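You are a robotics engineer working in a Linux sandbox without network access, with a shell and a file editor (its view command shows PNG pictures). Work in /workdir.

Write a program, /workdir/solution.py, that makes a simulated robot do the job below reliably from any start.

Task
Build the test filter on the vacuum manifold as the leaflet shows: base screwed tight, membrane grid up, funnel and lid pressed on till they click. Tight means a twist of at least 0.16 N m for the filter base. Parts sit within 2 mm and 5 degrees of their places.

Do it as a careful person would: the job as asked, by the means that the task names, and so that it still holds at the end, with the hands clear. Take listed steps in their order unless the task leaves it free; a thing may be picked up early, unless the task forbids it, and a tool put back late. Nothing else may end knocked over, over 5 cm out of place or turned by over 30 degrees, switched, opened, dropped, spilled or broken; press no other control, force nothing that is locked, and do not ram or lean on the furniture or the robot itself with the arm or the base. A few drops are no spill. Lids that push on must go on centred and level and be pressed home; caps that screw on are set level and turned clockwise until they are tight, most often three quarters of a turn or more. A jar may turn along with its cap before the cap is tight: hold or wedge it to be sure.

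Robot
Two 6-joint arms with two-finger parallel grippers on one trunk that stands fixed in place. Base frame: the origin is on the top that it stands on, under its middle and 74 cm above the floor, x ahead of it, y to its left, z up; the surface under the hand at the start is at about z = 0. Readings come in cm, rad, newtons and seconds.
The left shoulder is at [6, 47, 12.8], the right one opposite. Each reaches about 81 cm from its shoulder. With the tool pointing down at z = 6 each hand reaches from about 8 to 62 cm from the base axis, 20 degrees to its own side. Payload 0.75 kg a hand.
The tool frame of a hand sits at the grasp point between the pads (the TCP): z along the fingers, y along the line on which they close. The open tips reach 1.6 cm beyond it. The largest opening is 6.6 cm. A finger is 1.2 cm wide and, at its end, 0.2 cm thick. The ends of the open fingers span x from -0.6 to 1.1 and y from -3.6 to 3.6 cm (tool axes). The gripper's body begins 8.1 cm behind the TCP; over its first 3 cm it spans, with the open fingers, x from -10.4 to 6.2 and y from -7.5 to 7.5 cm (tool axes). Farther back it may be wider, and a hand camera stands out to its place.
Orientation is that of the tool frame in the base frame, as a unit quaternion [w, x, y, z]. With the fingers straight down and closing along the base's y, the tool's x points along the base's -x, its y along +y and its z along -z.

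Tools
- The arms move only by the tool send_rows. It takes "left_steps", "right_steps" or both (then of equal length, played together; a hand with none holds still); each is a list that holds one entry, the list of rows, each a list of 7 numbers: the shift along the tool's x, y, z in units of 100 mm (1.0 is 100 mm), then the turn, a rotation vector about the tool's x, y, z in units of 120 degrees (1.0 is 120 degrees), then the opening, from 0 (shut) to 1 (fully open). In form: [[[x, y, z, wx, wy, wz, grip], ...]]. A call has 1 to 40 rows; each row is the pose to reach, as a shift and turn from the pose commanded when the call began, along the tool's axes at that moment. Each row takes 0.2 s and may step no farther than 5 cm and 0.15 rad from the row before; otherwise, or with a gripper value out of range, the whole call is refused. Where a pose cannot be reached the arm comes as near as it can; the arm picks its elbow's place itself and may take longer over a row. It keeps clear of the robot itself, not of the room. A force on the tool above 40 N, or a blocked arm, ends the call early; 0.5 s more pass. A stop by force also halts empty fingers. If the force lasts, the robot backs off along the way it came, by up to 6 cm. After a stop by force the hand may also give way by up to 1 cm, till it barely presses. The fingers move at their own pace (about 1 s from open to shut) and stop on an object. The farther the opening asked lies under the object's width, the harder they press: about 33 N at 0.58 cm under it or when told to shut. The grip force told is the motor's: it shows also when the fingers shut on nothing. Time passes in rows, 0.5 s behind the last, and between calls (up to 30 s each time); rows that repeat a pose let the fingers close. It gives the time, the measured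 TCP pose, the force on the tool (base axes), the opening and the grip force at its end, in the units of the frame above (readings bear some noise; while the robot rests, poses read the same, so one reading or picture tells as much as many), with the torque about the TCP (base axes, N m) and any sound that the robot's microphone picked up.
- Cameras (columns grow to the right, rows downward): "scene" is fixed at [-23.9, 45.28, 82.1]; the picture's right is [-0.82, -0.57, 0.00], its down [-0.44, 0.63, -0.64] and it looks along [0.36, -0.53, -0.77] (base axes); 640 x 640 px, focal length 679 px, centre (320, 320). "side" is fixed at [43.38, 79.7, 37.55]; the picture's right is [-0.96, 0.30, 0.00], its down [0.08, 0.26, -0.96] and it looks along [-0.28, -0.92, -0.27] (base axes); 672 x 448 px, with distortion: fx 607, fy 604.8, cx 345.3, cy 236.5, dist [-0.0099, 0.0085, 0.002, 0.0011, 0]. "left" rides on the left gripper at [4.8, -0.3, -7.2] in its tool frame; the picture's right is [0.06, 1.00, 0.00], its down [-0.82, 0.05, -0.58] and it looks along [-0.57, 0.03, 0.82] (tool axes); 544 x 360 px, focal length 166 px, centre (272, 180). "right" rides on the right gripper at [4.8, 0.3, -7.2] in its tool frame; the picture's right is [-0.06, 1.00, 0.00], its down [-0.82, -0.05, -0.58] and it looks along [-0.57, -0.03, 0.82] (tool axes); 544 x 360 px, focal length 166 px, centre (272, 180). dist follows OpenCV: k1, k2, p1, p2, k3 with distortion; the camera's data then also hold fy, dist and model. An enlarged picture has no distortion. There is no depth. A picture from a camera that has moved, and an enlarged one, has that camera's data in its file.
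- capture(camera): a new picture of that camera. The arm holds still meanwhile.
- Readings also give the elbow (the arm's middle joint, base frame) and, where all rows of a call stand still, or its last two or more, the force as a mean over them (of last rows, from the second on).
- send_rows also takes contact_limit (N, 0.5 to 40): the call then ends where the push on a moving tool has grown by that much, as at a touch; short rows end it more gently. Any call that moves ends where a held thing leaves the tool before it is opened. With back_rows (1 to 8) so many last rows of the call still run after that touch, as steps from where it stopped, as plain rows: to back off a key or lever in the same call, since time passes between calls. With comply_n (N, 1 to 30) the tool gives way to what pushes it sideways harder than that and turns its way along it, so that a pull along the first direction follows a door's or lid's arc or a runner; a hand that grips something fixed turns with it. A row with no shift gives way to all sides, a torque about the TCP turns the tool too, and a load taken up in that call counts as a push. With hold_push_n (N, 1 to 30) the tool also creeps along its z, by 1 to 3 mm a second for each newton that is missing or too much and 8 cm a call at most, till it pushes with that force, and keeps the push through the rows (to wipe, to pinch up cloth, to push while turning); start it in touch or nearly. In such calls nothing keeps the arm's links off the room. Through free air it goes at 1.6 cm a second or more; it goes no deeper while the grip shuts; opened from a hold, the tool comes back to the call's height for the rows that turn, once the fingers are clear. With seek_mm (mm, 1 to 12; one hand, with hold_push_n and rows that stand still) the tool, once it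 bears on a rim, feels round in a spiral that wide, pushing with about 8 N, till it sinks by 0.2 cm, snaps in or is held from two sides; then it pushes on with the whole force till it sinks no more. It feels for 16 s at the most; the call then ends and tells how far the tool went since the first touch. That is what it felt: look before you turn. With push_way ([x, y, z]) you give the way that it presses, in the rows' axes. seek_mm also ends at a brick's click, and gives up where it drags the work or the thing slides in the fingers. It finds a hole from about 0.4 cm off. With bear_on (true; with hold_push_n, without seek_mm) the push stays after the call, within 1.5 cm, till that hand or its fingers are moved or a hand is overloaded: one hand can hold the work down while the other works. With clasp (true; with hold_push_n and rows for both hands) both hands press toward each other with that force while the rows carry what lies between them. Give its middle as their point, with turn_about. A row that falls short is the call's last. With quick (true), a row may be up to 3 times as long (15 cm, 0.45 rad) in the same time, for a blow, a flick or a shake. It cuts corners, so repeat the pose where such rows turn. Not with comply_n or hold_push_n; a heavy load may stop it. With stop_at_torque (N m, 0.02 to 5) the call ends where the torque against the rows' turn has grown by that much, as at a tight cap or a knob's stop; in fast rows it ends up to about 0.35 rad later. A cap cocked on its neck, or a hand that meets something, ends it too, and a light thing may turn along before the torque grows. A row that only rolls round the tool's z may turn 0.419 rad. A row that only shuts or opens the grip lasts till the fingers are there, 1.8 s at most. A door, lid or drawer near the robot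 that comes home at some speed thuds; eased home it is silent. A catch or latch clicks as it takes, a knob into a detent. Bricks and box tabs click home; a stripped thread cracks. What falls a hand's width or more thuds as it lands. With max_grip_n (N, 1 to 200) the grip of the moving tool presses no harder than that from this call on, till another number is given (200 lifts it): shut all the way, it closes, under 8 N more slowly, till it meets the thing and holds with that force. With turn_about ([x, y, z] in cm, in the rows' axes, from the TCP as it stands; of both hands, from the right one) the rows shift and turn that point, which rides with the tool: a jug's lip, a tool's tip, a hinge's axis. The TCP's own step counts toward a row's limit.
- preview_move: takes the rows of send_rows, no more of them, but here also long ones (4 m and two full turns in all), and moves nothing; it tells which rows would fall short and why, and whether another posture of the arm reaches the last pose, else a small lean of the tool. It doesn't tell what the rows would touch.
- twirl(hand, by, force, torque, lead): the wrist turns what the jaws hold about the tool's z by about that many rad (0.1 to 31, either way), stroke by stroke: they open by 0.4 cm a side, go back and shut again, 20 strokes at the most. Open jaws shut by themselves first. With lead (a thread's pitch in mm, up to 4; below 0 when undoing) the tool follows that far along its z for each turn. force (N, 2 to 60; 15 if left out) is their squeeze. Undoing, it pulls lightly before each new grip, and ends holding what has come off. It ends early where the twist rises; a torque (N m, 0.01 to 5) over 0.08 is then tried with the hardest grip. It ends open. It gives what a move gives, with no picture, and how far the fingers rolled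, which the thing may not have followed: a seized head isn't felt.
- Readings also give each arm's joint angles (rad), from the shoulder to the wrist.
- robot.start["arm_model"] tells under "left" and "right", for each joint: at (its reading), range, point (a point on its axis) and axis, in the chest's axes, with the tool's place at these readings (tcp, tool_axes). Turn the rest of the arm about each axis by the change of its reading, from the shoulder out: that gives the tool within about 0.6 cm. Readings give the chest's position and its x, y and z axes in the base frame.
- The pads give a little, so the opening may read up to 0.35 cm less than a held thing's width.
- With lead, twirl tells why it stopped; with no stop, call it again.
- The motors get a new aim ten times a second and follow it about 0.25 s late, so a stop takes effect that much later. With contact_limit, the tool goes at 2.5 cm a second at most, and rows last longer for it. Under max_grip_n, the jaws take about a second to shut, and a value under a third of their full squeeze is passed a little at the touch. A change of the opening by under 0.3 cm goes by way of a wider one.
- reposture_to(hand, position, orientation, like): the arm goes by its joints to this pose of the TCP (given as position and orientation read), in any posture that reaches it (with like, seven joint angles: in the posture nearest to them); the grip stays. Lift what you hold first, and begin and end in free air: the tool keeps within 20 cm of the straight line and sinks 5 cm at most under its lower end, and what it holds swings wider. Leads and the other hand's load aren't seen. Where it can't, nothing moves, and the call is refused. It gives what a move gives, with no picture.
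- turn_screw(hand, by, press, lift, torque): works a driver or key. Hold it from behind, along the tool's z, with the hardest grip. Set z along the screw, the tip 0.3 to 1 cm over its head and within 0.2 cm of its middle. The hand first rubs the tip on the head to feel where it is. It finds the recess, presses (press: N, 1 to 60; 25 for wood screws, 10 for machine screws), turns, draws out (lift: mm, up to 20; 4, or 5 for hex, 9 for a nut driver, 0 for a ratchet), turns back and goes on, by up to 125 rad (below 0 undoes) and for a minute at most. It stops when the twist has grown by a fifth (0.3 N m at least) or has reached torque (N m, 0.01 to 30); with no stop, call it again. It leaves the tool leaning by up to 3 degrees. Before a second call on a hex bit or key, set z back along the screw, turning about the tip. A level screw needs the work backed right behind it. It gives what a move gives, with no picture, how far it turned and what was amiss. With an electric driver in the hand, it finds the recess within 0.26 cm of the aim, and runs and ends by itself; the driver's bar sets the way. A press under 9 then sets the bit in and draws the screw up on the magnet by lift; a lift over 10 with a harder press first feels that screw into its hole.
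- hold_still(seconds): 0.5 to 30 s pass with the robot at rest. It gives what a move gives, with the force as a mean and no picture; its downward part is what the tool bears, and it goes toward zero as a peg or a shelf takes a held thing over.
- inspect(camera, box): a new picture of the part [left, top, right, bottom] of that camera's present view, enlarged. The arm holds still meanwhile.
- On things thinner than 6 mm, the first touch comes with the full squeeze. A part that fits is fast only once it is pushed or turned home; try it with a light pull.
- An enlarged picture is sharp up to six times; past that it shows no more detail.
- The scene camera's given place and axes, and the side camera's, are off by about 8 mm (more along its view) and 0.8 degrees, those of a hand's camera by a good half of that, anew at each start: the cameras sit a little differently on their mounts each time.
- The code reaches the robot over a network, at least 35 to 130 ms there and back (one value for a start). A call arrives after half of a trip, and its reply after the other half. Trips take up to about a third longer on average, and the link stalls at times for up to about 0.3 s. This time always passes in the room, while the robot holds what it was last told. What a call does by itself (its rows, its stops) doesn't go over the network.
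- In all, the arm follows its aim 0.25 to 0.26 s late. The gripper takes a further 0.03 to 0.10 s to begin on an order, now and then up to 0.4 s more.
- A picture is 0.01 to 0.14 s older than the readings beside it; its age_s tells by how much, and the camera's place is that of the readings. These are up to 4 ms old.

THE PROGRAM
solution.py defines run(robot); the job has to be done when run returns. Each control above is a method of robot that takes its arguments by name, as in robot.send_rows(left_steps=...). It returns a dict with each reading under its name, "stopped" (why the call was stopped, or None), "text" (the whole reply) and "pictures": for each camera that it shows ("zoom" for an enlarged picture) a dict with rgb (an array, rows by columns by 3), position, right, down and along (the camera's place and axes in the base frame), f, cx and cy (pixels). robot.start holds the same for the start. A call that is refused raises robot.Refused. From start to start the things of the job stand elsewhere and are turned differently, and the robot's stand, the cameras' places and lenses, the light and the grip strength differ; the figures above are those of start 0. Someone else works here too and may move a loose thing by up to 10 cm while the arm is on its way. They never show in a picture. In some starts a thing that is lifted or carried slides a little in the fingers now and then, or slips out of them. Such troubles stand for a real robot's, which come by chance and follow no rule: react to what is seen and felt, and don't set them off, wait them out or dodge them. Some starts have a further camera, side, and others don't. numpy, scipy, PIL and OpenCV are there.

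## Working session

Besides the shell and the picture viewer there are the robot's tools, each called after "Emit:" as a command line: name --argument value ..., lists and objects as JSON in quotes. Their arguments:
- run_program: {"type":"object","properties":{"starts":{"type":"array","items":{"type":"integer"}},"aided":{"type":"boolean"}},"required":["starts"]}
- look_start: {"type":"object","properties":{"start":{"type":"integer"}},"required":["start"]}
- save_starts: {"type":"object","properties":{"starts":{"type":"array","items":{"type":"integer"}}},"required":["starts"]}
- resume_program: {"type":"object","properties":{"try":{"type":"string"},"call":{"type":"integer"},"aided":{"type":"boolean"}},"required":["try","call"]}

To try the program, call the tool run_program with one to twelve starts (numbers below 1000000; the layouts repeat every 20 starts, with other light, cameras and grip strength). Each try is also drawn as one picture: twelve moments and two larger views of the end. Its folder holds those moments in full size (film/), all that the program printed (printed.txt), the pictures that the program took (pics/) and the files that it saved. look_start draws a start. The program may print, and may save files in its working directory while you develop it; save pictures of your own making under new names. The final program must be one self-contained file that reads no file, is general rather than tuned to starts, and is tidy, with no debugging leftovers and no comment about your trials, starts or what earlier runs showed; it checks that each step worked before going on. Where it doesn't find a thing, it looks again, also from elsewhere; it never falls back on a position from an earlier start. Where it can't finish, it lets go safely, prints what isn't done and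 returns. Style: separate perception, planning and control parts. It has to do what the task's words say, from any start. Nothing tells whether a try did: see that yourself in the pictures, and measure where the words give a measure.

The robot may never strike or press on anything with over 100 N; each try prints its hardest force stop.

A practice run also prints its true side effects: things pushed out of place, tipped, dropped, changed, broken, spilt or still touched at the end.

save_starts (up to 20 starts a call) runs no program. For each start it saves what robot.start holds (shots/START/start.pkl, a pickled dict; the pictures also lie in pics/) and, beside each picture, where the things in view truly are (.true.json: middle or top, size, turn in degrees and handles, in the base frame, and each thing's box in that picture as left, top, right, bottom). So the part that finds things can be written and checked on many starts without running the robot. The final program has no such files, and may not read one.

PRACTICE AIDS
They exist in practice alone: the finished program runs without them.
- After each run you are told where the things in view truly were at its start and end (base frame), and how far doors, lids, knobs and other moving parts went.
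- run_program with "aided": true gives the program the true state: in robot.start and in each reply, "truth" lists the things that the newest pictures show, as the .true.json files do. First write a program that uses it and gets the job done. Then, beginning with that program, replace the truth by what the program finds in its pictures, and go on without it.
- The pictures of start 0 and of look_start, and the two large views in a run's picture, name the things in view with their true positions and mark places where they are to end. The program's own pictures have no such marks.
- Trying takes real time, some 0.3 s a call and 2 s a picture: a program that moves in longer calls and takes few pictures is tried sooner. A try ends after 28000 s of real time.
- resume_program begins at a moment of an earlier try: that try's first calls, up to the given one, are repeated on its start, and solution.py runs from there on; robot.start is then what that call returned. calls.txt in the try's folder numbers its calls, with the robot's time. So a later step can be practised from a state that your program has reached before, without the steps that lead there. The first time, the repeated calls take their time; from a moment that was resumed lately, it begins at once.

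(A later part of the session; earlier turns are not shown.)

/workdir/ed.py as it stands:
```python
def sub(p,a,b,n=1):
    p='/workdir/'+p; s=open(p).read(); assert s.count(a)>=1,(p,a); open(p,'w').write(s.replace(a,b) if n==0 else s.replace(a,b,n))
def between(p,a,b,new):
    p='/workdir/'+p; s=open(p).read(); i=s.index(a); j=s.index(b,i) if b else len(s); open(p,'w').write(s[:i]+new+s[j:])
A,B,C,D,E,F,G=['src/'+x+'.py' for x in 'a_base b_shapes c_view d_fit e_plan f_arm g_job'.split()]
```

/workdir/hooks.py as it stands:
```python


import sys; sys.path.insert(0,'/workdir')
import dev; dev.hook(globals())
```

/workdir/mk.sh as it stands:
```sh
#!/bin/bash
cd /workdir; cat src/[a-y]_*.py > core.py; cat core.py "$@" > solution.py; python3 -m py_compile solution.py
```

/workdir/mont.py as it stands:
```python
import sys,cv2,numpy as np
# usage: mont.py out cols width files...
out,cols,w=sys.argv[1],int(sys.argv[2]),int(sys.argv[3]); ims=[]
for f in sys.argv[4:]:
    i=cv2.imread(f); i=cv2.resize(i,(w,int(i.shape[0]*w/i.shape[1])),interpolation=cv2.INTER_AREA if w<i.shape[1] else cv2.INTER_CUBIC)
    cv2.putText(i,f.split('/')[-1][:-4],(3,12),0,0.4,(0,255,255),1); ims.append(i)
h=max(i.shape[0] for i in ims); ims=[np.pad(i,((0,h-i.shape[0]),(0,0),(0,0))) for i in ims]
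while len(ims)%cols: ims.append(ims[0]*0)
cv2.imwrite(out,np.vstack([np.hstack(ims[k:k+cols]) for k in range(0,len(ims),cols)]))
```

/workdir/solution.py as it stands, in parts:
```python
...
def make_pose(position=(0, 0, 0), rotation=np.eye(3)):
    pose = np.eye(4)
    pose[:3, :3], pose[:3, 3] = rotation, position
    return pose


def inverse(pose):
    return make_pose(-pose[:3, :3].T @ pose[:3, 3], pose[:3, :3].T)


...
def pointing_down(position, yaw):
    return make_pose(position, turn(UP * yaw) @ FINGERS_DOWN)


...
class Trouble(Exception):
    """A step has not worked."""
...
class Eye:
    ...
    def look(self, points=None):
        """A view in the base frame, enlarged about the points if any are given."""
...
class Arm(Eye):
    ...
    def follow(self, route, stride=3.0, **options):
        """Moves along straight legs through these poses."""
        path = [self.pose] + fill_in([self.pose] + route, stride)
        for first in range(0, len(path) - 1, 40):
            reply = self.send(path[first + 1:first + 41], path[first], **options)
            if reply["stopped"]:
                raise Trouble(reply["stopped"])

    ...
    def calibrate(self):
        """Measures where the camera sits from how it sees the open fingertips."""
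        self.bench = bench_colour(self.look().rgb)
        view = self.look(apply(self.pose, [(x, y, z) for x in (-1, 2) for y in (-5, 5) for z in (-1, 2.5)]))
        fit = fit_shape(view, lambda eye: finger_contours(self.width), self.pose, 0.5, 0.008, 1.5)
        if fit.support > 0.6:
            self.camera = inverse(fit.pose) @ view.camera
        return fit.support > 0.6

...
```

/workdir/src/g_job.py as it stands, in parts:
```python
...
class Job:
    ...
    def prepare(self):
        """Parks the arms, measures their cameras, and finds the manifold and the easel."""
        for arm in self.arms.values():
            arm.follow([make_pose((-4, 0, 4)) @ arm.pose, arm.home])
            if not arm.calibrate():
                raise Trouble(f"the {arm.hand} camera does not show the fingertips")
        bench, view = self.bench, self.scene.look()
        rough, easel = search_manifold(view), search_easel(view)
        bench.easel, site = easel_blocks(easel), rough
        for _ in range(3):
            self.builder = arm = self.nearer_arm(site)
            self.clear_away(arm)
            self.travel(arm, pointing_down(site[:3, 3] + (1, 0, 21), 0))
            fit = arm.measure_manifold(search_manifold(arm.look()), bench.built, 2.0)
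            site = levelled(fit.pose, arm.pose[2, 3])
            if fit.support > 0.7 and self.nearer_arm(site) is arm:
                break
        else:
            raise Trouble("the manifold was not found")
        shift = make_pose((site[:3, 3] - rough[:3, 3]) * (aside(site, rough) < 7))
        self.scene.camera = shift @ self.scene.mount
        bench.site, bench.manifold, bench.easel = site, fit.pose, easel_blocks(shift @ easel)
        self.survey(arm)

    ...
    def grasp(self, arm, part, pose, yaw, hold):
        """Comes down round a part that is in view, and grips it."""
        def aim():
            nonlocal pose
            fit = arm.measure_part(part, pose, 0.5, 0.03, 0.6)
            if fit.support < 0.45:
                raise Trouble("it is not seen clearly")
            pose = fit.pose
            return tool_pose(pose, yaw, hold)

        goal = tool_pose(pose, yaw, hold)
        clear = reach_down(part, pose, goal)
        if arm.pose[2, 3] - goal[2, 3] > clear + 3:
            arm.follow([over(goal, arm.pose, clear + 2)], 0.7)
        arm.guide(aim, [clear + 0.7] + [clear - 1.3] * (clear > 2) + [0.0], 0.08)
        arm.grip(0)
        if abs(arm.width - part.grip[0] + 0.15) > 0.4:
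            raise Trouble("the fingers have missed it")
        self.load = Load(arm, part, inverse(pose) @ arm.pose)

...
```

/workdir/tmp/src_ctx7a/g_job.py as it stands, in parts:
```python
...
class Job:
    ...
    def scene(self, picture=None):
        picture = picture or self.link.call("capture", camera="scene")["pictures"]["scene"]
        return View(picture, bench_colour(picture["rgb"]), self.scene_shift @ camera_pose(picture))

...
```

```bash
cd /workdir; ls runs/026_start86 runs/026_start86/pics; cat runs/026_start86/log.txt; grep -ah "calibrate" runs/02[1-6]*/log.txt | awk '{print $4}' | sort | uniq -c | head -30; grep -av "      \." runs/026_start81/log.txt | cut -c1-170 | head -80
```

```text
runs/026_start86:
calls.txt
f001_calibrate_prepare.jpg
f001_calibrate_prepare.pk
film
film.png
log.txt
pics
printed.txt
solution.py

runs/026_start86/pics:
000_left.json
000_left.png
000_right.json
000_right.png
000_scene.json
000_scene.png
000_side.json
000_side.png
002_left.json
002_left.png
003_zoom.json
003_zoom.png
[1]       . l 11 [21.43, 42.06, 29.96] [6.0, -1.6, 5.2] [-0.02, -0.3, 0.07] 6.6
[3]    f001_calibrate_prepare sup 0.50 n 48 pos [21.23 41.53 29.6 ] d [-0.2  -0.59 -0.34] tilt [174.   43.4] 
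[3] !!! prepare the left camera does not show the fingertips
[3] finish
[5]       . r 12 [20.85, -42.44, 29.97] [4.9, 2.8, 3.4] [-0.01, -0.26, -0.05] 6.58
[5] END real 5 cpu 0
      1 0.50
      1 0.64
      1 0.71
      1 0.76
      2 0.77
      2 0.78
      2 0.82
      7 0.83
      2 0.84
      2 0.86
      2 0.88
      1 0.89
      3 0.91
      1 0.92
      2 0.93
      4 0.94
      2 0.95
      3 0.96
      2 0.97
      4 0.98
      4 0.99
     62 1.00
[3]    f001_calibrate_prepare sup 0.89 n 85 pos [20.23 42.37 30.63] d [-0.82 -0.16  0.71] tilt [179.2   5.9] 
[6]    f002_calibrate_prepare sup 1.00 n 96 pos [ 20.72 -42.1   30.4 ] d [-0.42  0.16  0.49] tilt [-167.   -65.6] 
[11]    f003_manifold_prepare sup 1.00 n 148 pos [18.86 -4.78 -0.05] d [ 0.26 -0.18 -0.05] tilt [-0.3 -2. ] 
[13]    f004_disc_identify sup 0.16 n 12 pos [15.61  1.51  0.02] d [-0.19  0.06  0.02] tilt [0.  0.1] T[32.0, 16.6] z0.0 tilt0 yaw-159.0
[14]    f005_funnel_identify sup 0.62 n 135 pos [20.63 15.8   0.  ] d [-0.07 -0.35  0.  ] tilt [-0.2 -1.6] T[19.5, 15.7] z0.0 tilt0 yaw66.0
[14] seen right False 3 {'funnel': [20.6, 15.8]}
[14] SITE [18.14 -4.67] [18.86 -4.78] shift [0.14 1.53]
[14] ===== filter base T[1.5, -14.9] z0.0 tilt0 yaw-6.0
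[16]    f006_base_identify sup 0.33 n 57 pos [  1.7  -14.72   0.01] d [-0.1  -0.07  0.01] tilt [-0.9 -0.2] T[1.5, -14.9] z0.0 tilt0 yaw-6.0
[17]    f007_base_any sup 0.33 n 61 mid [  1.72 -14.69   1.8 ] tilt 2 T[1.5, -14.9] z0.0 tilt0 yaw-6.0
[18]    f008_disc_identify sup 1.00 n 74 pos [32.03 16.86 -0.07] d [-0.22  0.01 -0.07] tilt [-0.4  0.2] T[32.0, 16.6] z0.0 tilt0 yaw-159.0
[19]    f009_ring_identify sup 0.24 n 38 pos [32.54 16.59 -1.02] d [ 0.29 -0.26 -1.02] tilt [0.3 0.6] T[6.0, -33.7] z0.0 tilt0 yaw-25.0
[20]    f010_ring_identify sup 0.90 n 141 pos [  6.19 -33.67   0.04] d [-0.16  0.23  0.04] tilt [-1.2 -0.3] T[6.0, -33.7] z0.0 tilt0 yaw-25.0
[21]    f011_funnel_identify sup 0.81 n 175 pos [19.61 15.98 -0.07] d [-0.39  0.18 -0.07] tilt [-0.2  0.6] T[19.5, 15.7] z0.0 tilt0 yaw66.0
[22]    f012_lid_identify sup 0.91 n 126 pos [ 0.34 23.57  0.02] d [-0.06  0.07  0.02] tilt [-1.2 -0.5] T[0.2, 23.3] z0.0 tilt0 yaw-119.0
[22] seen scene False 8 {'funnel': [19.6, 16.0], 'disc': [32.0, 16.9], 'ring': [6.2, -33.7], 'lid': [0.3, 23.6]}
[26]    f013_base_identify sup 0.33 n 57 pos [  1.7  -14.72   0.01] d [-0.1  -0.07  0.01] tilt [-1.  -0.2] T[1.5, -14.9] z0.0 tilt0 yaw-6.0
[27]    f014_base_any sup 0.33 n 61 mid [  1.72 -14.68   1.81] tilt 2 T[1.5, -14.9] z0.0 tilt0 yaw-6.0
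[28]    f015_disc_identify sup 1.00 n 74 pos [32.02 16.87 -0.06] d [-0.23  0.02 -0.06] tilt [-0.4  0.3] T[32.0, 16.6] z0.0 tilt0 yaw-159.0
[29]    f016_ring_identify sup 0.22 n 35 pos [32.54 16.59 -1.02] d [ 0.29 -0.26 -1.02] tilt [0.3 0.5] T[6.0, -33.7] z0.0 tilt0 yaw-25.0
[30]    f017_ring_identify sup 0.89 n 139 pos [  6.19 -33.65   0.06] d [-0.16  0.25  0.06] tilt [-1.2 -0.3] T[6.0, -33.7] z0.0 tilt0 yaw-25.0
[31]    f018_funnel_identify sup 0.81 n 175 pos [19.6  15.98 -0.06] d [-0.4   0.18 -0.06] tilt [-0.2  0.6] T[19.5, 15.7] z0.0 tilt0 yaw66.0
[32]    f019_lid_identify sup 0.91 n 126 pos [ 0.34 23.57  0.02] d [-0.06  0.07  0.02] tilt [-1.2 -0.5] T[0.2, 23.3] z0.0 tilt0 yaw-119.0
[32] seen scene False 8 {'funnel': [19.6, 16.0], 'disc': [32.0, 16.9], 'ring': [6.2, -33.7], 'lid': [0.3, 23.6]}
[36]    f020_disc_identify sup 1.00 n 74 pos [31.64 16.11 -0.  ] d [ 0.09 -0.04 -0.  ] tilt [-0.6 -0.7] T[32.0, 16.6] z0.0 tilt0 yaw-159.0
[37]    f021_ring_identify sup 0.24 n 38 pos [31.92 15.53 -0.97] d [ 0.37 -0.62 -0.97] tilt [ 0.1 -0. ] T[6.0, -33.7] z0.0 tilt0 yaw-25.0
[38]    f022_funnel_identify sup 0.76 n 167 pos [19.13 15.66  0.26] d [0.18 0.56 0.26] tilt [-0.3 -0.2] T[19.5, 15.7] z0.0 tilt0 yaw66.0
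[38] seen left False 4 {'funnel': [19.1, 15.7], 'disc': [31.6, 16.1], 'ring': [6.2, -33.7], 'lid': [0.3, 23.6]}
[44]    f023_disc_identify sup 0.19 n 14 pos [ 22.41 -12.53  -0.01] d [-0.04 -0.33 -0.01] tilt [-0.1  0.1] T[32.0, 16.6] z0.0 tilt0 yaw-159.0
[45]    f024_ring_identify sup 0.92 n 145 pos [  7.21 -34.    -0.53] d [-0.19 -0.1  -0.53] tilt [-0.9 -1.3] T[6.0, -33.7] z0.0 tilt0 yaw-25.0
[45] seen right False 3 {'funnel': [19.1, 15.7], 'disc': [31.6, 16.1], 'ring': [7.2, -34.0], 'lid': [0.3, 23.6]}
[51]    f025_disc_identify sup 1.00 n 74 pos [31.8  16.58  0.04] d [-0.1   0.08  0.04] tilt [0.  0.7] T[32.0, 16.6] z0.0 tilt0 yaw-159.0
[52]    f026_ring_identify sup 0.34 n 53 pos [31.98 16.58 -0.47] d [ 0.08  0.08 -0.47] tilt [ 0.2 -1.1] T[6.0, -33.7] z0.0 tilt0 yaw-25.0
[53]    f027_funnel_identify sup 0.87 n 214 pos [19.34 15.9   0.22] d [-0.31 -0.25  0.22] tilt [-0.3  0.4] T[19.5, 15.7] z0.0 tilt0 yaw66.0
[54]    f028_lid_identify sup 0.85 n 117 pos [-0.   23.94  0.11] d [-0.05 -0.26  0.11] tilt [0.1 1.3] T[0.2, 23.3] z0.0 tilt0 yaw-119.0
[54] seen left False 5 {'funnel': [19.3, 15.9], 'disc': [31.8, 16.6], 'ring': [7.2, -34.0], 'lid': [-0.0, 23.9]}
[60]    f029_base_identify sup 0.86 n 147 pos [  2.67 -14.65  -0.63] d [-0.88  0.   -0.63] tilt [-0.4 -1.4] T[1.5, -14.9] z0.0 tilt0 yaw-6.0
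[61]    f030_disc_identify sup 0.21 n 11 pos [ 22.24 -11.36  -0.5 ] d [ 0.14  0.14 -0.5 ] tilt [-0.  0.] T[32.0, 16.6] z0.0 tilt0 yaw-159.0
[61] seen right True 3 {'funnel': [19.3, 15.9], 'disc': [31.8, 16.6], 'ring': [7.2, -34.0], 'lid': [-0.0, 23.9], 'base': [2.7, -14.6]}
[64] over right [  2.67 -14.65  -0.63] yaw 66 lean 0 2 calls
[66]    f031_base_identify sup 0.95 n 159 pos [  2.01 -14.37   0.01] d [ 0.21 -0.07  0.01] tilt [-0.  -1.8] T[1.5, -14.9] z0.0 tilt0 yaw-6.0
[67]    f032_disc_identify sup 0.09 n 7 pos [ -7.94 -13.56  -0.  ] d [ 0.06  0.04 -0.  ] tilt [ 0.  -0.1] T[32.0, 16.6] z0.0 tilt0 yaw-159.0
[68]    f033_ring_identify sup 0.06 n 10 pos [  2.9  -13.6    0.01] d [0.05 0.   0.01] tilt [0.1 0. ] T[6.0, -33.7] z0.0 tilt0 yaw-25.0
[68] seen right True 4 {'funnel': [19.3, 15.9], 'disc': [31.8, 16.6], 'ring': [7.2, -34.0], 'lid': [-0.0, 23.9], 'base': [2.0, -14.4]}
[69] grasp
[70] END real 64 cpu 15
```

```bash
cd /workdir; python3 mont.py tmp/m.png 2 700 runs/026_start86/f001*.jpg runs/026_start86/pics/002_left.png runs/026_start81/f006*.jpg runs/026_start81/f001*.jpg
```

```text
(no output)
```

View /workdir/tmp/m.png

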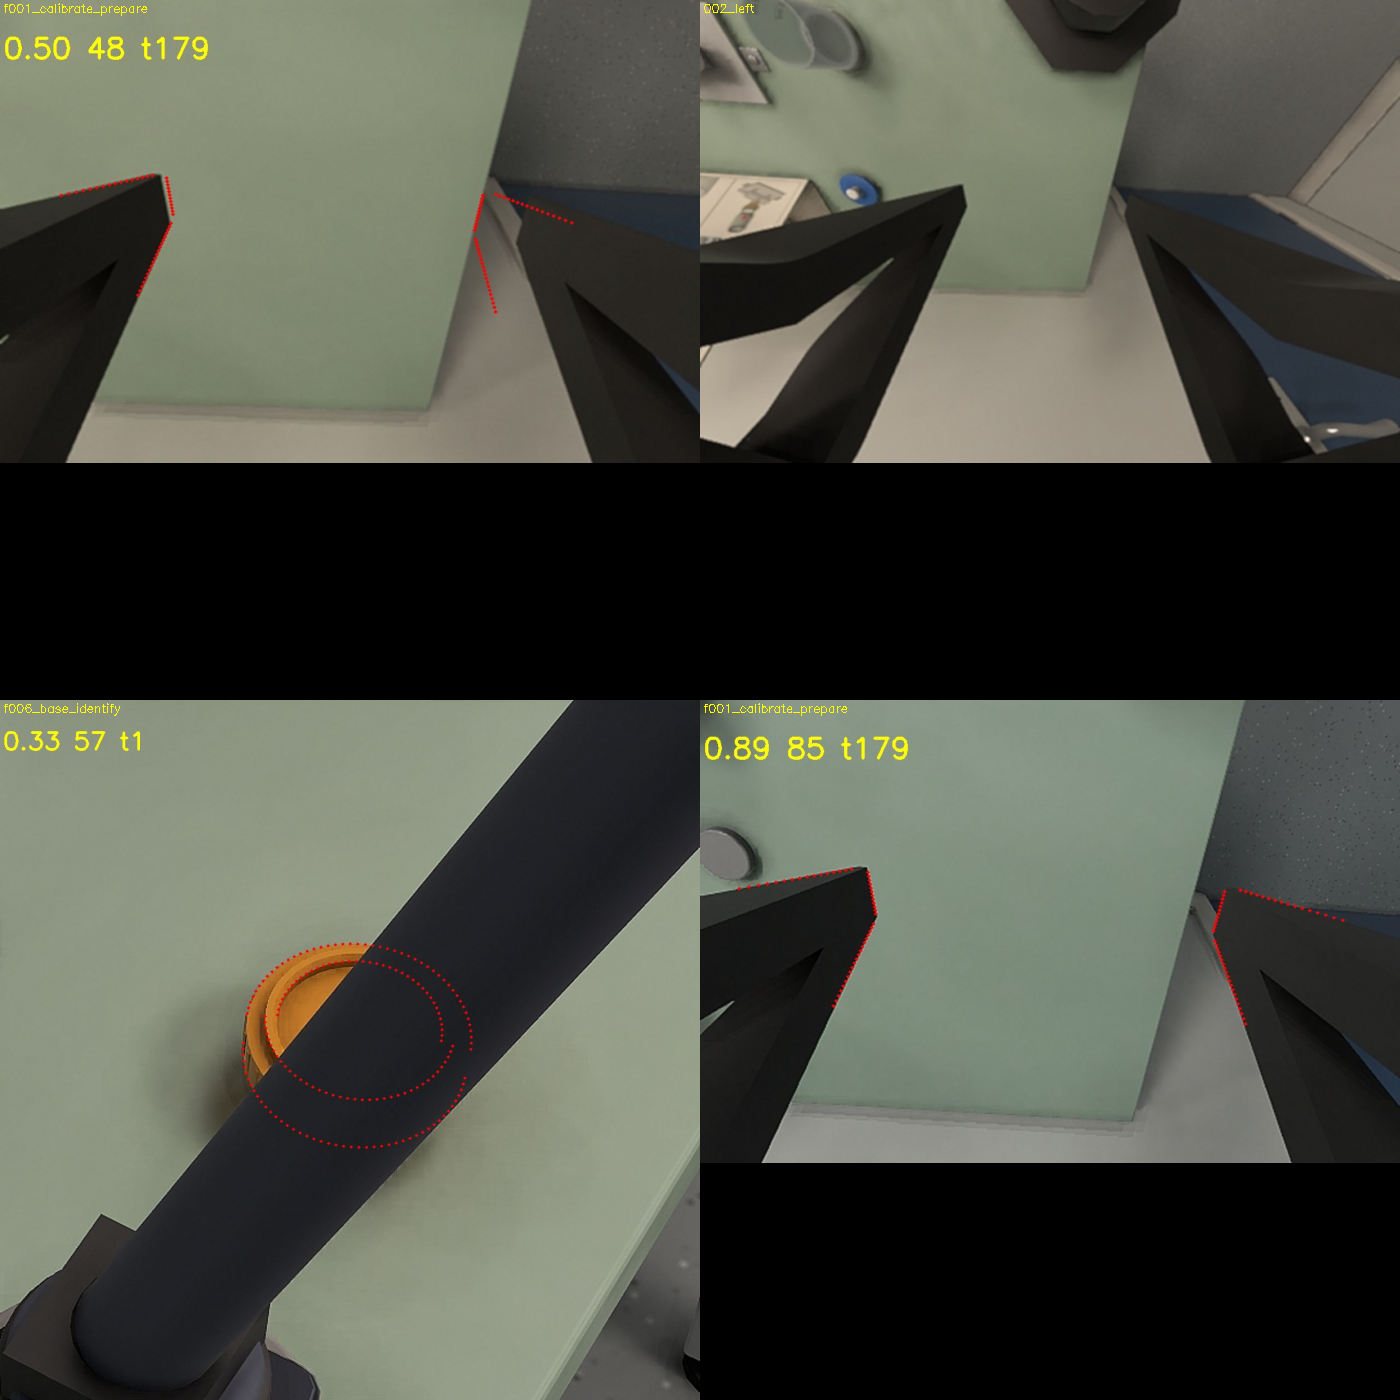

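```bash
cd /workdir; python3 - <<'E'
from ed import *
sub(G,'[clear + 0.7] + [clear - 1.3] * (clear > 2) + [0.0]','(clear + 0.7, clear - 1.3, 0.0) if clear > 2 else (clear + 0.7, 0.0)')
between(G,'        for arm in self.arms.values():\n            arm.follow([make_pose((-4, 0, 4))','        bench, view = self.bench, self.scene.look()\n        rough','''        for arm in self.arms.values():
            arm.follow([make_pose((-4, 0, 4)) @ arm.pose])
            for share in (0.7, 0.55, 0.85, 1.0):
                arm.follow([pointing_down(arm.home[:3, 3] * (1, share, 1), 0)])
                if arm.calibrate():
                    break
            else:
                raise Trouble(f"the {arm.hand} camera does not show the fingertips")
            arm.follow([arm.home])
''')
sub(F,'''        if fit.support > 0.6:
            self.camera = inverse(fit.pose) @ view.camera
        return fit.support > 0.6''','''        if fit.support > 0.8:
            self.camera = inverse(fit.pose) @ view.camera
        return fit.support > 0.8''')
E
sed -n 38,58p src/g_job.py; ./mk.sh hooks.py && cd /tmp/sm && python3 -c "import runpy; runpy.run_path('/workdir/solution.py')" && echo ok
```

```text
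    def prepare(self):
        """Parks the arms, measures their cameras, and finds the manifold and the easel."""
        for arm in self.arms.values():
            arm.follow([make_pose((-4, 0, 4)) @ arm.pose])
            for share in (0.7, 0.55, 0.85, 1.0):
                arm.follow([pointing_down(arm.home[:3, 3] * (1, share, 1), 0)])
                if arm.calibrate():
                    break
            else:
                raise Trouble(f"the {arm.hand} camera does not show the fingertips")
            arm.follow([arm.home])
        bench, view = self.bench, self.scene.look()
        rough, easel = search_manifold(view), search_easel(view)
        bench.easel, site = easel_blocks(easel), rough
        for _ in range(3):
            self.builder = arm = self.nearer_arm(site)
            self.clear_away(arm)
            self.travel(arm, pointing_down(site[:3, 3] + (1, 0, 21), 0))
            fit = arm.measure_manifold(search_manifold(arm.look()), bench.built, 2.0)
            site = levelled(fit.pose, arm.pose[2, 3])
ok
```

Emit:
run_program --starts '[86,82,93,96]' --aided true

```text
start 86: the program ran to its end; ended at 662 s after 739 calls; force stops 0; side effects: none; picture: runs/027_start86/film.png
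truly, at the start (base frame, cm): support disc middle [7.4, 10.0, 0.5], turned -177.0 degrees; membrane ring middle [11.3, -23.1, 0.5], turned -93.0 degrees; filter base middle [10.8, -7.4, 1.8], turned 85.0 degrees; filter funnel middle [15.4, 16.0, 3.8], turned -48.0 degrees; vented lid middle [35.7, 10.1, 1.3], turned 85.0 degrees; leaflet middle [43.6, -18.9, 13.3], turned -91.0 degrees
truly, at the end (base frame, cm): support disc middle [18.0, -5.0, 11.2], turned 129.0 degrees; membrane ring middle [18.1, -4.9, 11.6], turned 128.0 degrees; filter base middle [18.0, -5.0, 9.3], turned 96.0 degrees; filter funnel middle [18.0, -5.0, 14.5], turned -164.0 degrees; vented lid middle [18.0, -5.0, 18.8], turned -4.0 degrees; leaflet middle [43.6, -18.9, 13.3], turned -91.0 degrees
membrane ring: it is not seen clearly
The filter is built.

start 82: the program ran to its end; ended at 690 s after 740 calls; force stops 0; side effects: none; picture: runs/027_start82/film.png
truly, at the start (base frame, cm): support disc middle [20.0, 6.1, 0.5], turned 104.0 degrees; membrane ring middle [8.5, 22.5, 0.5], turned 56.0 degrees; filter base middle [17.5, 21.3, 1.8], turned 28.0 degrees; filter funnel middle [7.7, -12.4, 3.8], turned -51.0 degrees; vented lid middle [22.4, -9.0, 1.3], turned 22.0 degrees
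truly, at the end (base frame, cm): support disc middle [12.0, 5.0, 11.2], turned -105.0 degrees; membrane ring middle [12.0, 5.0, 11.6], turned 100.0 degrees; filter base middle [12.0, 5.0, 9.3], turned 22.0 degrees; filter funnel middle [12.0, 5.0, 14.5], turned 5.0 degrees; vented lid middle [12.0, 5.0, 18.8], turned 97.0 degrees
The filter is built.

start 93: the program ran to its end; ended at 4217 s after 5712 calls; force stops 0; side effects: none; picture: runs/027_start93/film.png
truly, at the start (base frame, cm): support disc middle [7.8, 7.1, 0.5], turned 143.0 degrees; membrane ring middle [28.8, 4.2, 0.5], turned -121.0 degrees; filter base middle [14.0, -9.1, 1.8], turned -40.0 degrees; filter funnel middle [26.6, 22.9, 3.8], turned -30.0 degrees; vented lid middle [19.3, 41.7, 1.3], turned -4.0 degrees; leaflet middle [46.4, -2.0, 13.3], turned -96.0 degrees
truly, at the end (base frame, cm): support disc middle [7.8, 7.1, 0.5], turned 143.0 degrees; membrane ring middle [28.8, 4.2, 0.5], turned -121.0 degrees; filter base middle [10.7, -9.8, 1.8], turned -46.0 degrees; filter funnel middle [26.6, 22.9, 3.8], turned -30.0 degrees; vented lid middle [19.3, 41.7, 1.3], turned -4.0 degrees
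filter base: the building arm gets no level hold on it
filter base: the building arm gets no level hold on it
filter base: the building arm gets no level hold on it
filter base: the building arm gets no level hold on it
filter base: the building arm gets no level hold on it
filter base: the building arm gets no level hold on it
filter base: the building arm gets no level hold on it
filter base: the building arm gets no level hold on it
filter base: the building arm gets no level hold on it
filter base: the building arm gets no level hold on it
filter base: the building arm gets no level hold on it
filter base: the building arm gets no level hold on it
Stopped: the filter base could not be fitted.
Not done: filter base, support disc, membrane ring, filter funnel, vented lid.

start 96: the program ran to its end; ended at 3693 s after 4650 calls; force stops 0; side effects: none; picture: runs/027_start96/film.png
truly, at the start (base frame, cm): support disc middle [28.0, 10.9, 0.5], turned 34.0 degrees; membrane ring middle [18.6, -24.2, 0.5], turned 106.0 degrees; filter base middle [26.9, -33.6, 1.8], turned 145.0 degrees; filter funnel middle [7.0, -11.0, 3.8], turned -91.0 degrees; vented lid middle [11.2, 9.9, 1.3], turned 48.0 degrees; leaflet middle [43.9, -14.9, 13.3], turned -87.0 degrees
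truly, at the end (base frame, cm): support disc middle [17.9, -5.0, 11.2], turned -124.0 degrees; membrane ring middle [18.0, -5.0, 11.6], turned 42.0 degrees; filter base middle [18.0, -5.0, 9.3], turned 123.0 degrees; filter funnel middle [18.0, -5.0, 14.5], turned 174.0 degrees; vented lid middle [10.5, 10.3, 1.3], turned 47.0 degrees; leaflet middle [43.9, -14.9, 13.3], turned -87.0 degrees
filter base: it is not seen clearly
vented lid: the building arm gets no level hold on it
vented lid: the building arm gets no level hold on it
vented lid: the building arm gets no level hold on it
vented lid: the building arm gets no level hold on it
vented lid: the building arm gets no level hold on it
vented lid: the building arm gets no level hold on it
vented lid: the building arm gets no level hold on it
vented lid: the building arm gets no level hold on it
vented lid: the building arm gets no level hold on it
vented lid: the building arm gets no level hold on it
vented lid: the building arm gets no level hold on it
vented lid: the building arm gets no level hold on it
Stopped: the vented lid could not be fitted.
Not done: vented lid.
```

```bash
cd /workdir; grep -aE "SITE|over|put_down|hold|=====|preview" runs/027_start93/log.txt | cut -c1-150 | head -50; echo; grep -aE "SITE|over|put_down|hold|=====|preview" runs/027_start96/log.txt | sed -n '/vented/,$p' | cut -c1-150 | head -50; du -sh runs; df -h /workdir | tail -1
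```

```text
[21] SITE [18.12  4.9 ] [18.58  5.38] shift [2.52 1.5 ]
[21] ===== filter base T[14.0, -9.1] z0.0 tilt0 yaw-40.0
[31] over right [14.38 -9.48 -0.05] yaw 77 lean 0 4 calls
[38] over right [12.52 -7.3   0.36] yaw 66 lean 0 2 calls
[67]    f023_base_measure_hold sup 0.93 n 124 pos [13.33 -7.91  1.98] d [ 0.14 -0.1  -0.02] tilt [3.4 2. ] T[14.2, -9.1] z1.7 tilt1 yaw-41.0
[67]    hold [ 0.02 -0.01  2.54] [0.  0.2] 5.51
[67] put_down
[69] over right [ 9.5 -9.   0. ] yaw 100 lean 0 2 calls
[105] over right [ 11.2  -10.25   0.04] yaw 82 lean 0 2 calls
[112] over right [ 9.2  -8.04  0.36] yaw 85 lean 0 2 calls
[153]    f041_base_measure_hold sup 0.92 n 118 pos [ 9.97 -8.59  2.04] d [ 0.1  -0.   -0.01] tilt [2.9 2.2] T[11.0, -9.8] z1.7 tilt1 yaw-8.0
[153]    hold [ 0.07 -0.01  2.58] [-0.1  0.2] 5.48
[153] put_down
[155] over right [ 9.5 -9.   0. ] yaw 100 lean 0 2 calls
[189] over right [ 11.18 -10.32   0.01] yaw 82 lean 0 2 calls
[196] over right [ 9.19 -8.17  0.35] yaw 85 lean 0 2 calls
[233]    f059_base_measure_hold sup 0.92 n 119 pos [ 9.92 -8.74  2.11] d [ 0.2   0.02 -0.01] tilt [3.4 2.4] T[10.9, -10.0] z1.8 tilt0 yaw7.0
[233]    hold [ 0.06 -0.    2.54] [-0.1 -0. ] 5.44
[233] put_down
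[235] over right [ 9.5 -9.   0. ] yaw 100 lean 0 2 calls
[269] over right [ 11.09 -10.07   0.03] yaw 82 lean 0 2 calls
[276] over right [ 9.11 -7.89  0.38] yaw 85 lean 0 2 calls
[313]    f076_base_measure_hold sup 0.91 n 123 pos [ 9.84 -8.04  2.4 ] d [0.04 0.03 0.02] tilt [4.1 2.4] T[10.8, -9.3] z2.1 tilt0 yaw22.0
[313]    hold [0.09 0.   2.61] [ 0.3 -0. ] 5.48
[313] put_down
[315] over right [ 9.5 -9.   0. ] yaw 100 lean 0 2 calls
[348] over right [ 11.21 -10.16   0.03] yaw 82 lean 0 2 calls
[355] over right [ 9.21 -7.98  0.39] yaw 85 lean 0 2 calls
[394]    f094_base_measure_hold sup 0.92 n 123 pos [ 9.95 -8.53  2.13] d [ 0.17 -0.01  0.03] tilt [3.1 2.3] T[11.0, -9.8] z1.8 tilt1 yaw38.0
[394]    hold [0.08 0.01 2.57] [ 0.  -0.1] 5.47
[394] put_down
[396] over right [ 9.5 -9.   0. ] yaw 100 lean 0 2 calls
[430] over right [ 11.14 -10.26   0.05] yaw 82 lean 0 2 calls
[437] over right [ 9.17 -8.09  0.42] yaw 85 lean 0 2 calls
[480]    f110_base_measure_hold sup 0.92 n 123 pos [ 9.8  -8.53  2.1 ] d [ 0.05 -0.    0.02] tilt [3.5 2.4] T[10.8, -9.8] z1.8 tilt0 yaw53.0
[480]    hold [ 0.06 -0.01  2.63] [-0.   0.3] 5.53
[480] put_down
[482] over right [ 9.5 -9.   0. ] yaw 100 lean 0 2 calls
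[508] !!! install the building arm gets no level hold on it
[508] recover
[520] ===== filter base T[10.8, -9.9] z0.0 tilt0 yaw68.0
[528] over right [ 11.26 -10.25  -0.05] yaw 82 lean 0 2 calls
[535] over right [ 9.21 -8.1   0.39] yaw 85 lean 0 2 calls
[566]    f128_base_measure_hold sup 0.91 n 121 pos [10.1  -8.56  1.82] d [0.16 0.03 0.02] tilt [3.4 2.5] T[11.1, -9.8] z1.5 tilt1 yaw67.0
[566]    hold [ 0.06 -0.01  2.62] [0.1 0.2] 5.49
[566] put_down
[568] over right [ 9.5 -9.   0. ] yaw 100 lean 0 2 calls
[600] over right [ 11.15 -10.31   0.03] yaw 82 lean 0 2 calls
[607] over right [ 9.18 -8.14  0.39] yaw 85 lean 0 2 calls
[638]    f143_base_measure_hold sup 0.92 n 124 pos [ 9.97 -8.67  1.82] d [ 0.09 -0.04  0.01] tilt [3.3 2.4] T[11.0, -9.9] z1.6 tilt1 yaw81.0

[511] ===== vented lid T[11.2, 9.9] z0.0 tilt0 yaw48.0
[518] over left [10.19 10.71  0.12] yaw -98 lean 0 4 calls
[543]    f148_lid_measure_hold sup 0.86 n 72 pos [10.18  8.55  2.21] d [-0.05 -0.06  0.03] tilt [-3.5 -0.6] T[11.2, 10.0] z1.9 tilt0 yaw48.0
[543]    hold [-0.1   0.03  3.09] [ 0.4 -0.1] 1.66
[543] put_down
[545] over left [9.5 9.  0. ] yaw -100 lean 0 2 calls
[574] over left [ 9.52 10.57  0.13] yaw -99 lean 0 2 calls
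[604]    f156_lid_measure_hold sup 0.83 n 69 pos [9.58 8.39 2.22] d [0.   0.02 0.02] tilt [-2.9 -0.6] T[10.6, 9.8] z1.9 tilt1 yaw47.0
[604]    hold [-0.03  0.03  3.04] [ 0.1 -0.2] 1.64
[604] put_down
[606] over left [9.5 9.  0. ] yaw -100 lean 0 2 calls
[637] over left [ 9.39 10.92  0.12] yaw -100 lean 0 2 calls
[660]    f162_lid_measure_hold sup 0.79 n 67 pos [9.22 8.83 2.08] d [-0.18  0.01  0.03] tilt [-3.1 -0.3] T[10.2, 10.2] z1.8 tilt1 yaw47.0
[660]    hold [-0.17  0.04  3.04] [ 0.3 -0. ] 1.66
[660] put_down
[662] over left [9.5 9.  0. ] yaw -100 lean 0 2 calls
[691] over left [ 9.46 10.94  0.12] yaw -100 lean 0 2 calls
[718]    f168_lid_measure_hold sup 0.86 n 74 pos [9.41 8.8  2.12] d [-0.08  0.03  0.02] tilt [-2.2 -0.2] T[10.4, 10.2] z1.8 tilt1 yaw47.0
[718]    hold [-0.01  0.01  3.1 ] [-0.5  0.6] 1.63
[718] put_down
[720] over left [9.5 9.  0. ] yaw -100 lean 1 2 calls
[748] over left [ 9.47 11.07  0.1 ] yaw -99 lean 0 2 calls
[774]    f174_lid_measure_hold sup 0.82 n 70 pos [9.32 8.94 1.99] d [-0.04  0.01  0.03] tilt [-3.2  0.1] T[10.3, 10.3] z1.7 tilt1 yaw47.0
[774]    hold [-0.15 -0.02  3.11] [0.4 0.6] 1.65
[774] put_down
[776] over left [9.5 9.  0. ] yaw -100 lean 1 2 calls
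[804] over left [ 9.59 10.43  0.12] yaw -99 lean 0 2 calls
[828]    f180_lid_measure_hold sup 0.88 n 75 pos [9.36 8.29 1.94] d [-0.12  0.04  0.12] tilt [-2.4 -0.5] T[10.4, 9.7] z1.6 tilt1 yaw46.0
[828]    hold [-0.1   0.01  3.16] [-0.3  0.1] 1.64
[828] put_down
[830] over left [9.5 9.  0. ] yaw -100 lean 0 2 calls
[853] !!! install the building arm gets no level hold on it
[853] recover
[862] ===== vented lid T[10.6, 10.0] z0.0 tilt0 yaw47.0
[867] over left [ 9.5  10.79  0.12] yaw -99 lean 0 2 calls
[890]    f187_lid_measure_hold sup 0.96 n 81 pos [9.45 8.6  2.12] d [-0.06  0.02  0.06] tilt [-2.6 -0.2] T[10.5, 10.0] z1.8 tilt1 yaw47.0
[890]    hold [-0.1   0.    3.01] [-0.3  0.4] 1.65
[890] put_down
[892] over left [9.5 9.  0. ] yaw -100 lean 0 2 calls
[920] over left [ 9.47 11.3   0.11] yaw -99 lean 0 2 calls
[949]    f193_lid_measure_hold sup 0.91 n 79 pos [9.36 9.12 2.21] d [-0.05  0.05  0.04] tilt [-3.9 -0.5] T[10.4, 10.5] z2.0 tilt0 yaw46.0
[949]    hold [0.1  0.01 3.09] [0.6 0.1] 1.65
[949] put_down
[951] over left [9.5 9.  0. ] yaw -100 lean 1 2 calls
[978] over left [ 9.41 11.26  0.11] yaw -100 lean 0 2 calls
[1001]    f199_lid_measure_hold sup 0.81 n 68 pos [9.3  9.18 2.03] d [-0.11  0.05  0.03] tilt [-3.4 -0.3] T[10.3, 10.6] z1.8 tilt0 yaw47.0
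[1001]    hold [-0.2   0.03  3.02] [0.5 0.3] 1.66
[1001] put_down
[1003] over left [9.5 9.  0. ] yaw -100 lean 1 2 calls
[1033] over left [ 9.45 10.99  0.12] yaw -100 lean 0 2 calls
8.7G	runs
/dev/vda        252G   11G   71G  13% /
```

```bash
cd /workdir; grep -n -A10 "def free_spots" tmp/src_ctx7a/e_plan.py; grep -n "ceiling" tmp/src_ctx7a/*.py; cat t_relay.py | head -40; rm -rf runs/027_start93/pics runs/027_start96/pics runs/027_start93/f[0-9][0-9][0-9][0-9]* runs/027_start93/f[3-9]*  runs/027_start96/f[3-9]*; du -sh runs
```

```text
156:def free_spots(part, hands, blocks):
157-    """Places on the bench with room around them that all these hands reach, the best first."""
158-    spots = grid((8, -30), (32, 30), 1.5).reshape(-1, 3)
159-    spots = spots[[min(ceiling(hand, spot) for hand in hands) > part.height + 7 for spot in spots]]
160-    low, high = (distances(blocks, spots + UP * height) for height in (0, part.grip[1] + 9))
161-    merit = np.minimum(np.minimum(low - part.radius, high - 6), 5) - 0.02 * np.linalg.norm(spots - (18, 0, 0), axis=1)
162-    return [spots[i] for i in np.argsort(-merit) if low[i] > part.radius + 1.5]
163-
164-
165-class Bench:
166-    """What is known of the things on the bench."""
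tmp/src_ctx7a/e_plan.py:98:def ceiling(hand, position):
tmp/src_ctx7a/e_plan.py:140:        return raised(pose, max(min(height, ceiling(hand, pose[:3, 3])) - pose[2, 3], 0))
tmp/src_ctx7a/e_plan.py:159:    spots = spots[[min(ceiling(hand, spot) for hand in hands) > part.height + 7 for spot in spots]]
tmp/src_ctx7a/g_job.py:155:            above = raised(down, min(height, ceiling(arm.hand, spot) + 1 - down[2, 3]))
tmp/src_ctx7a/g_job.py:186:        if ceiling(arm.hand, spot) < part.height + 6:
tmp/src_ctx7a/g_job.py:187:            arm = max(self.arms.values(), key=lambda arm: ceiling(arm.hand, spot))
import pickle,json,numpy as np,core as C
np.set_printoptions(precision=0,suppress=True)
MAN={0:(18,-5),1:(18,-5),2:(11.8,5),3:(18,5),4:(18,5),5:(18,5),6:(18,-5),7:(11.8,5),8:(18,-5),9:(18,-5),10:(18,-5),11:(18,5),12:(11.8,5),13:(18,5),14:(18,-5),15:(18,-5),16:(18,-5),17:(11.8,5),18:(18,-5),19:(11.8,-5)}
def layout(n):
    T={t['name'].split()[-1]:t for c in('scene','left','right') for t in json.load(open(f'shots/{n}/pics/000_{c}.true.json'))['things']}
    e=T.get('leaflet'); E=C.upright((*e['centre'][:2],0),np.radians(e['yaw']+90)) if e else C.upright((45,-4,0)) if n==13 else C.upright((-18,-4,0),np.pi)
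    return {p:np.array([*T[p.name.split()[-1]]['centre'][:2],0.]) for p in C.PARTS},E,C.upright((*MAN[n],0),np.pi/2)
if __name__=='__main__':
  for n in range(20):
    S,E,M=layout(n); b='left' if M[1,3]>0 else 'right'; o='right' if b=='left' else 'left'; top=9; out=[]
    for p in C.PARTS:
        s=S.pop(p); B=C.robot_blocks()+C.easel_blocks(E)+C.manifold_blocks(M,top)+[C.Block(C.upright(x),q.radius,q.height) for q,x in S.items()]
        room=lambda h,s:max([C.clearances(B,[C.raised(C.tool_pose(C.upright(s),y,H),z) for z in(0,4,8)],C.gripper_points(6.6)).min() for _,y,H in C.stance_choices(h,s,[C.plain_hold(p)],B)[:4]]+[-9])
        if C.ceiling(b,s)>p.height+6: out.append(f'{p.name.split()[-1][:4]} ok {room(b,s):.1f}')
        else:
            f=C.free_spots(p,{b,o},B)
            out.append(f'{p.name.split()[-1][:4]} {room(o,s):.1f} R'+(f'{f[0][:2]} low {C.distances(B,f[0])-p.radius:.1f} {room(o,f[0]):.1f}/{room(b,f[0]):.1f}' if f else 'NONE'))
        top=p.seat+p.height
    print(n,b[0],' | '.join(out))
7.2G	runs
```

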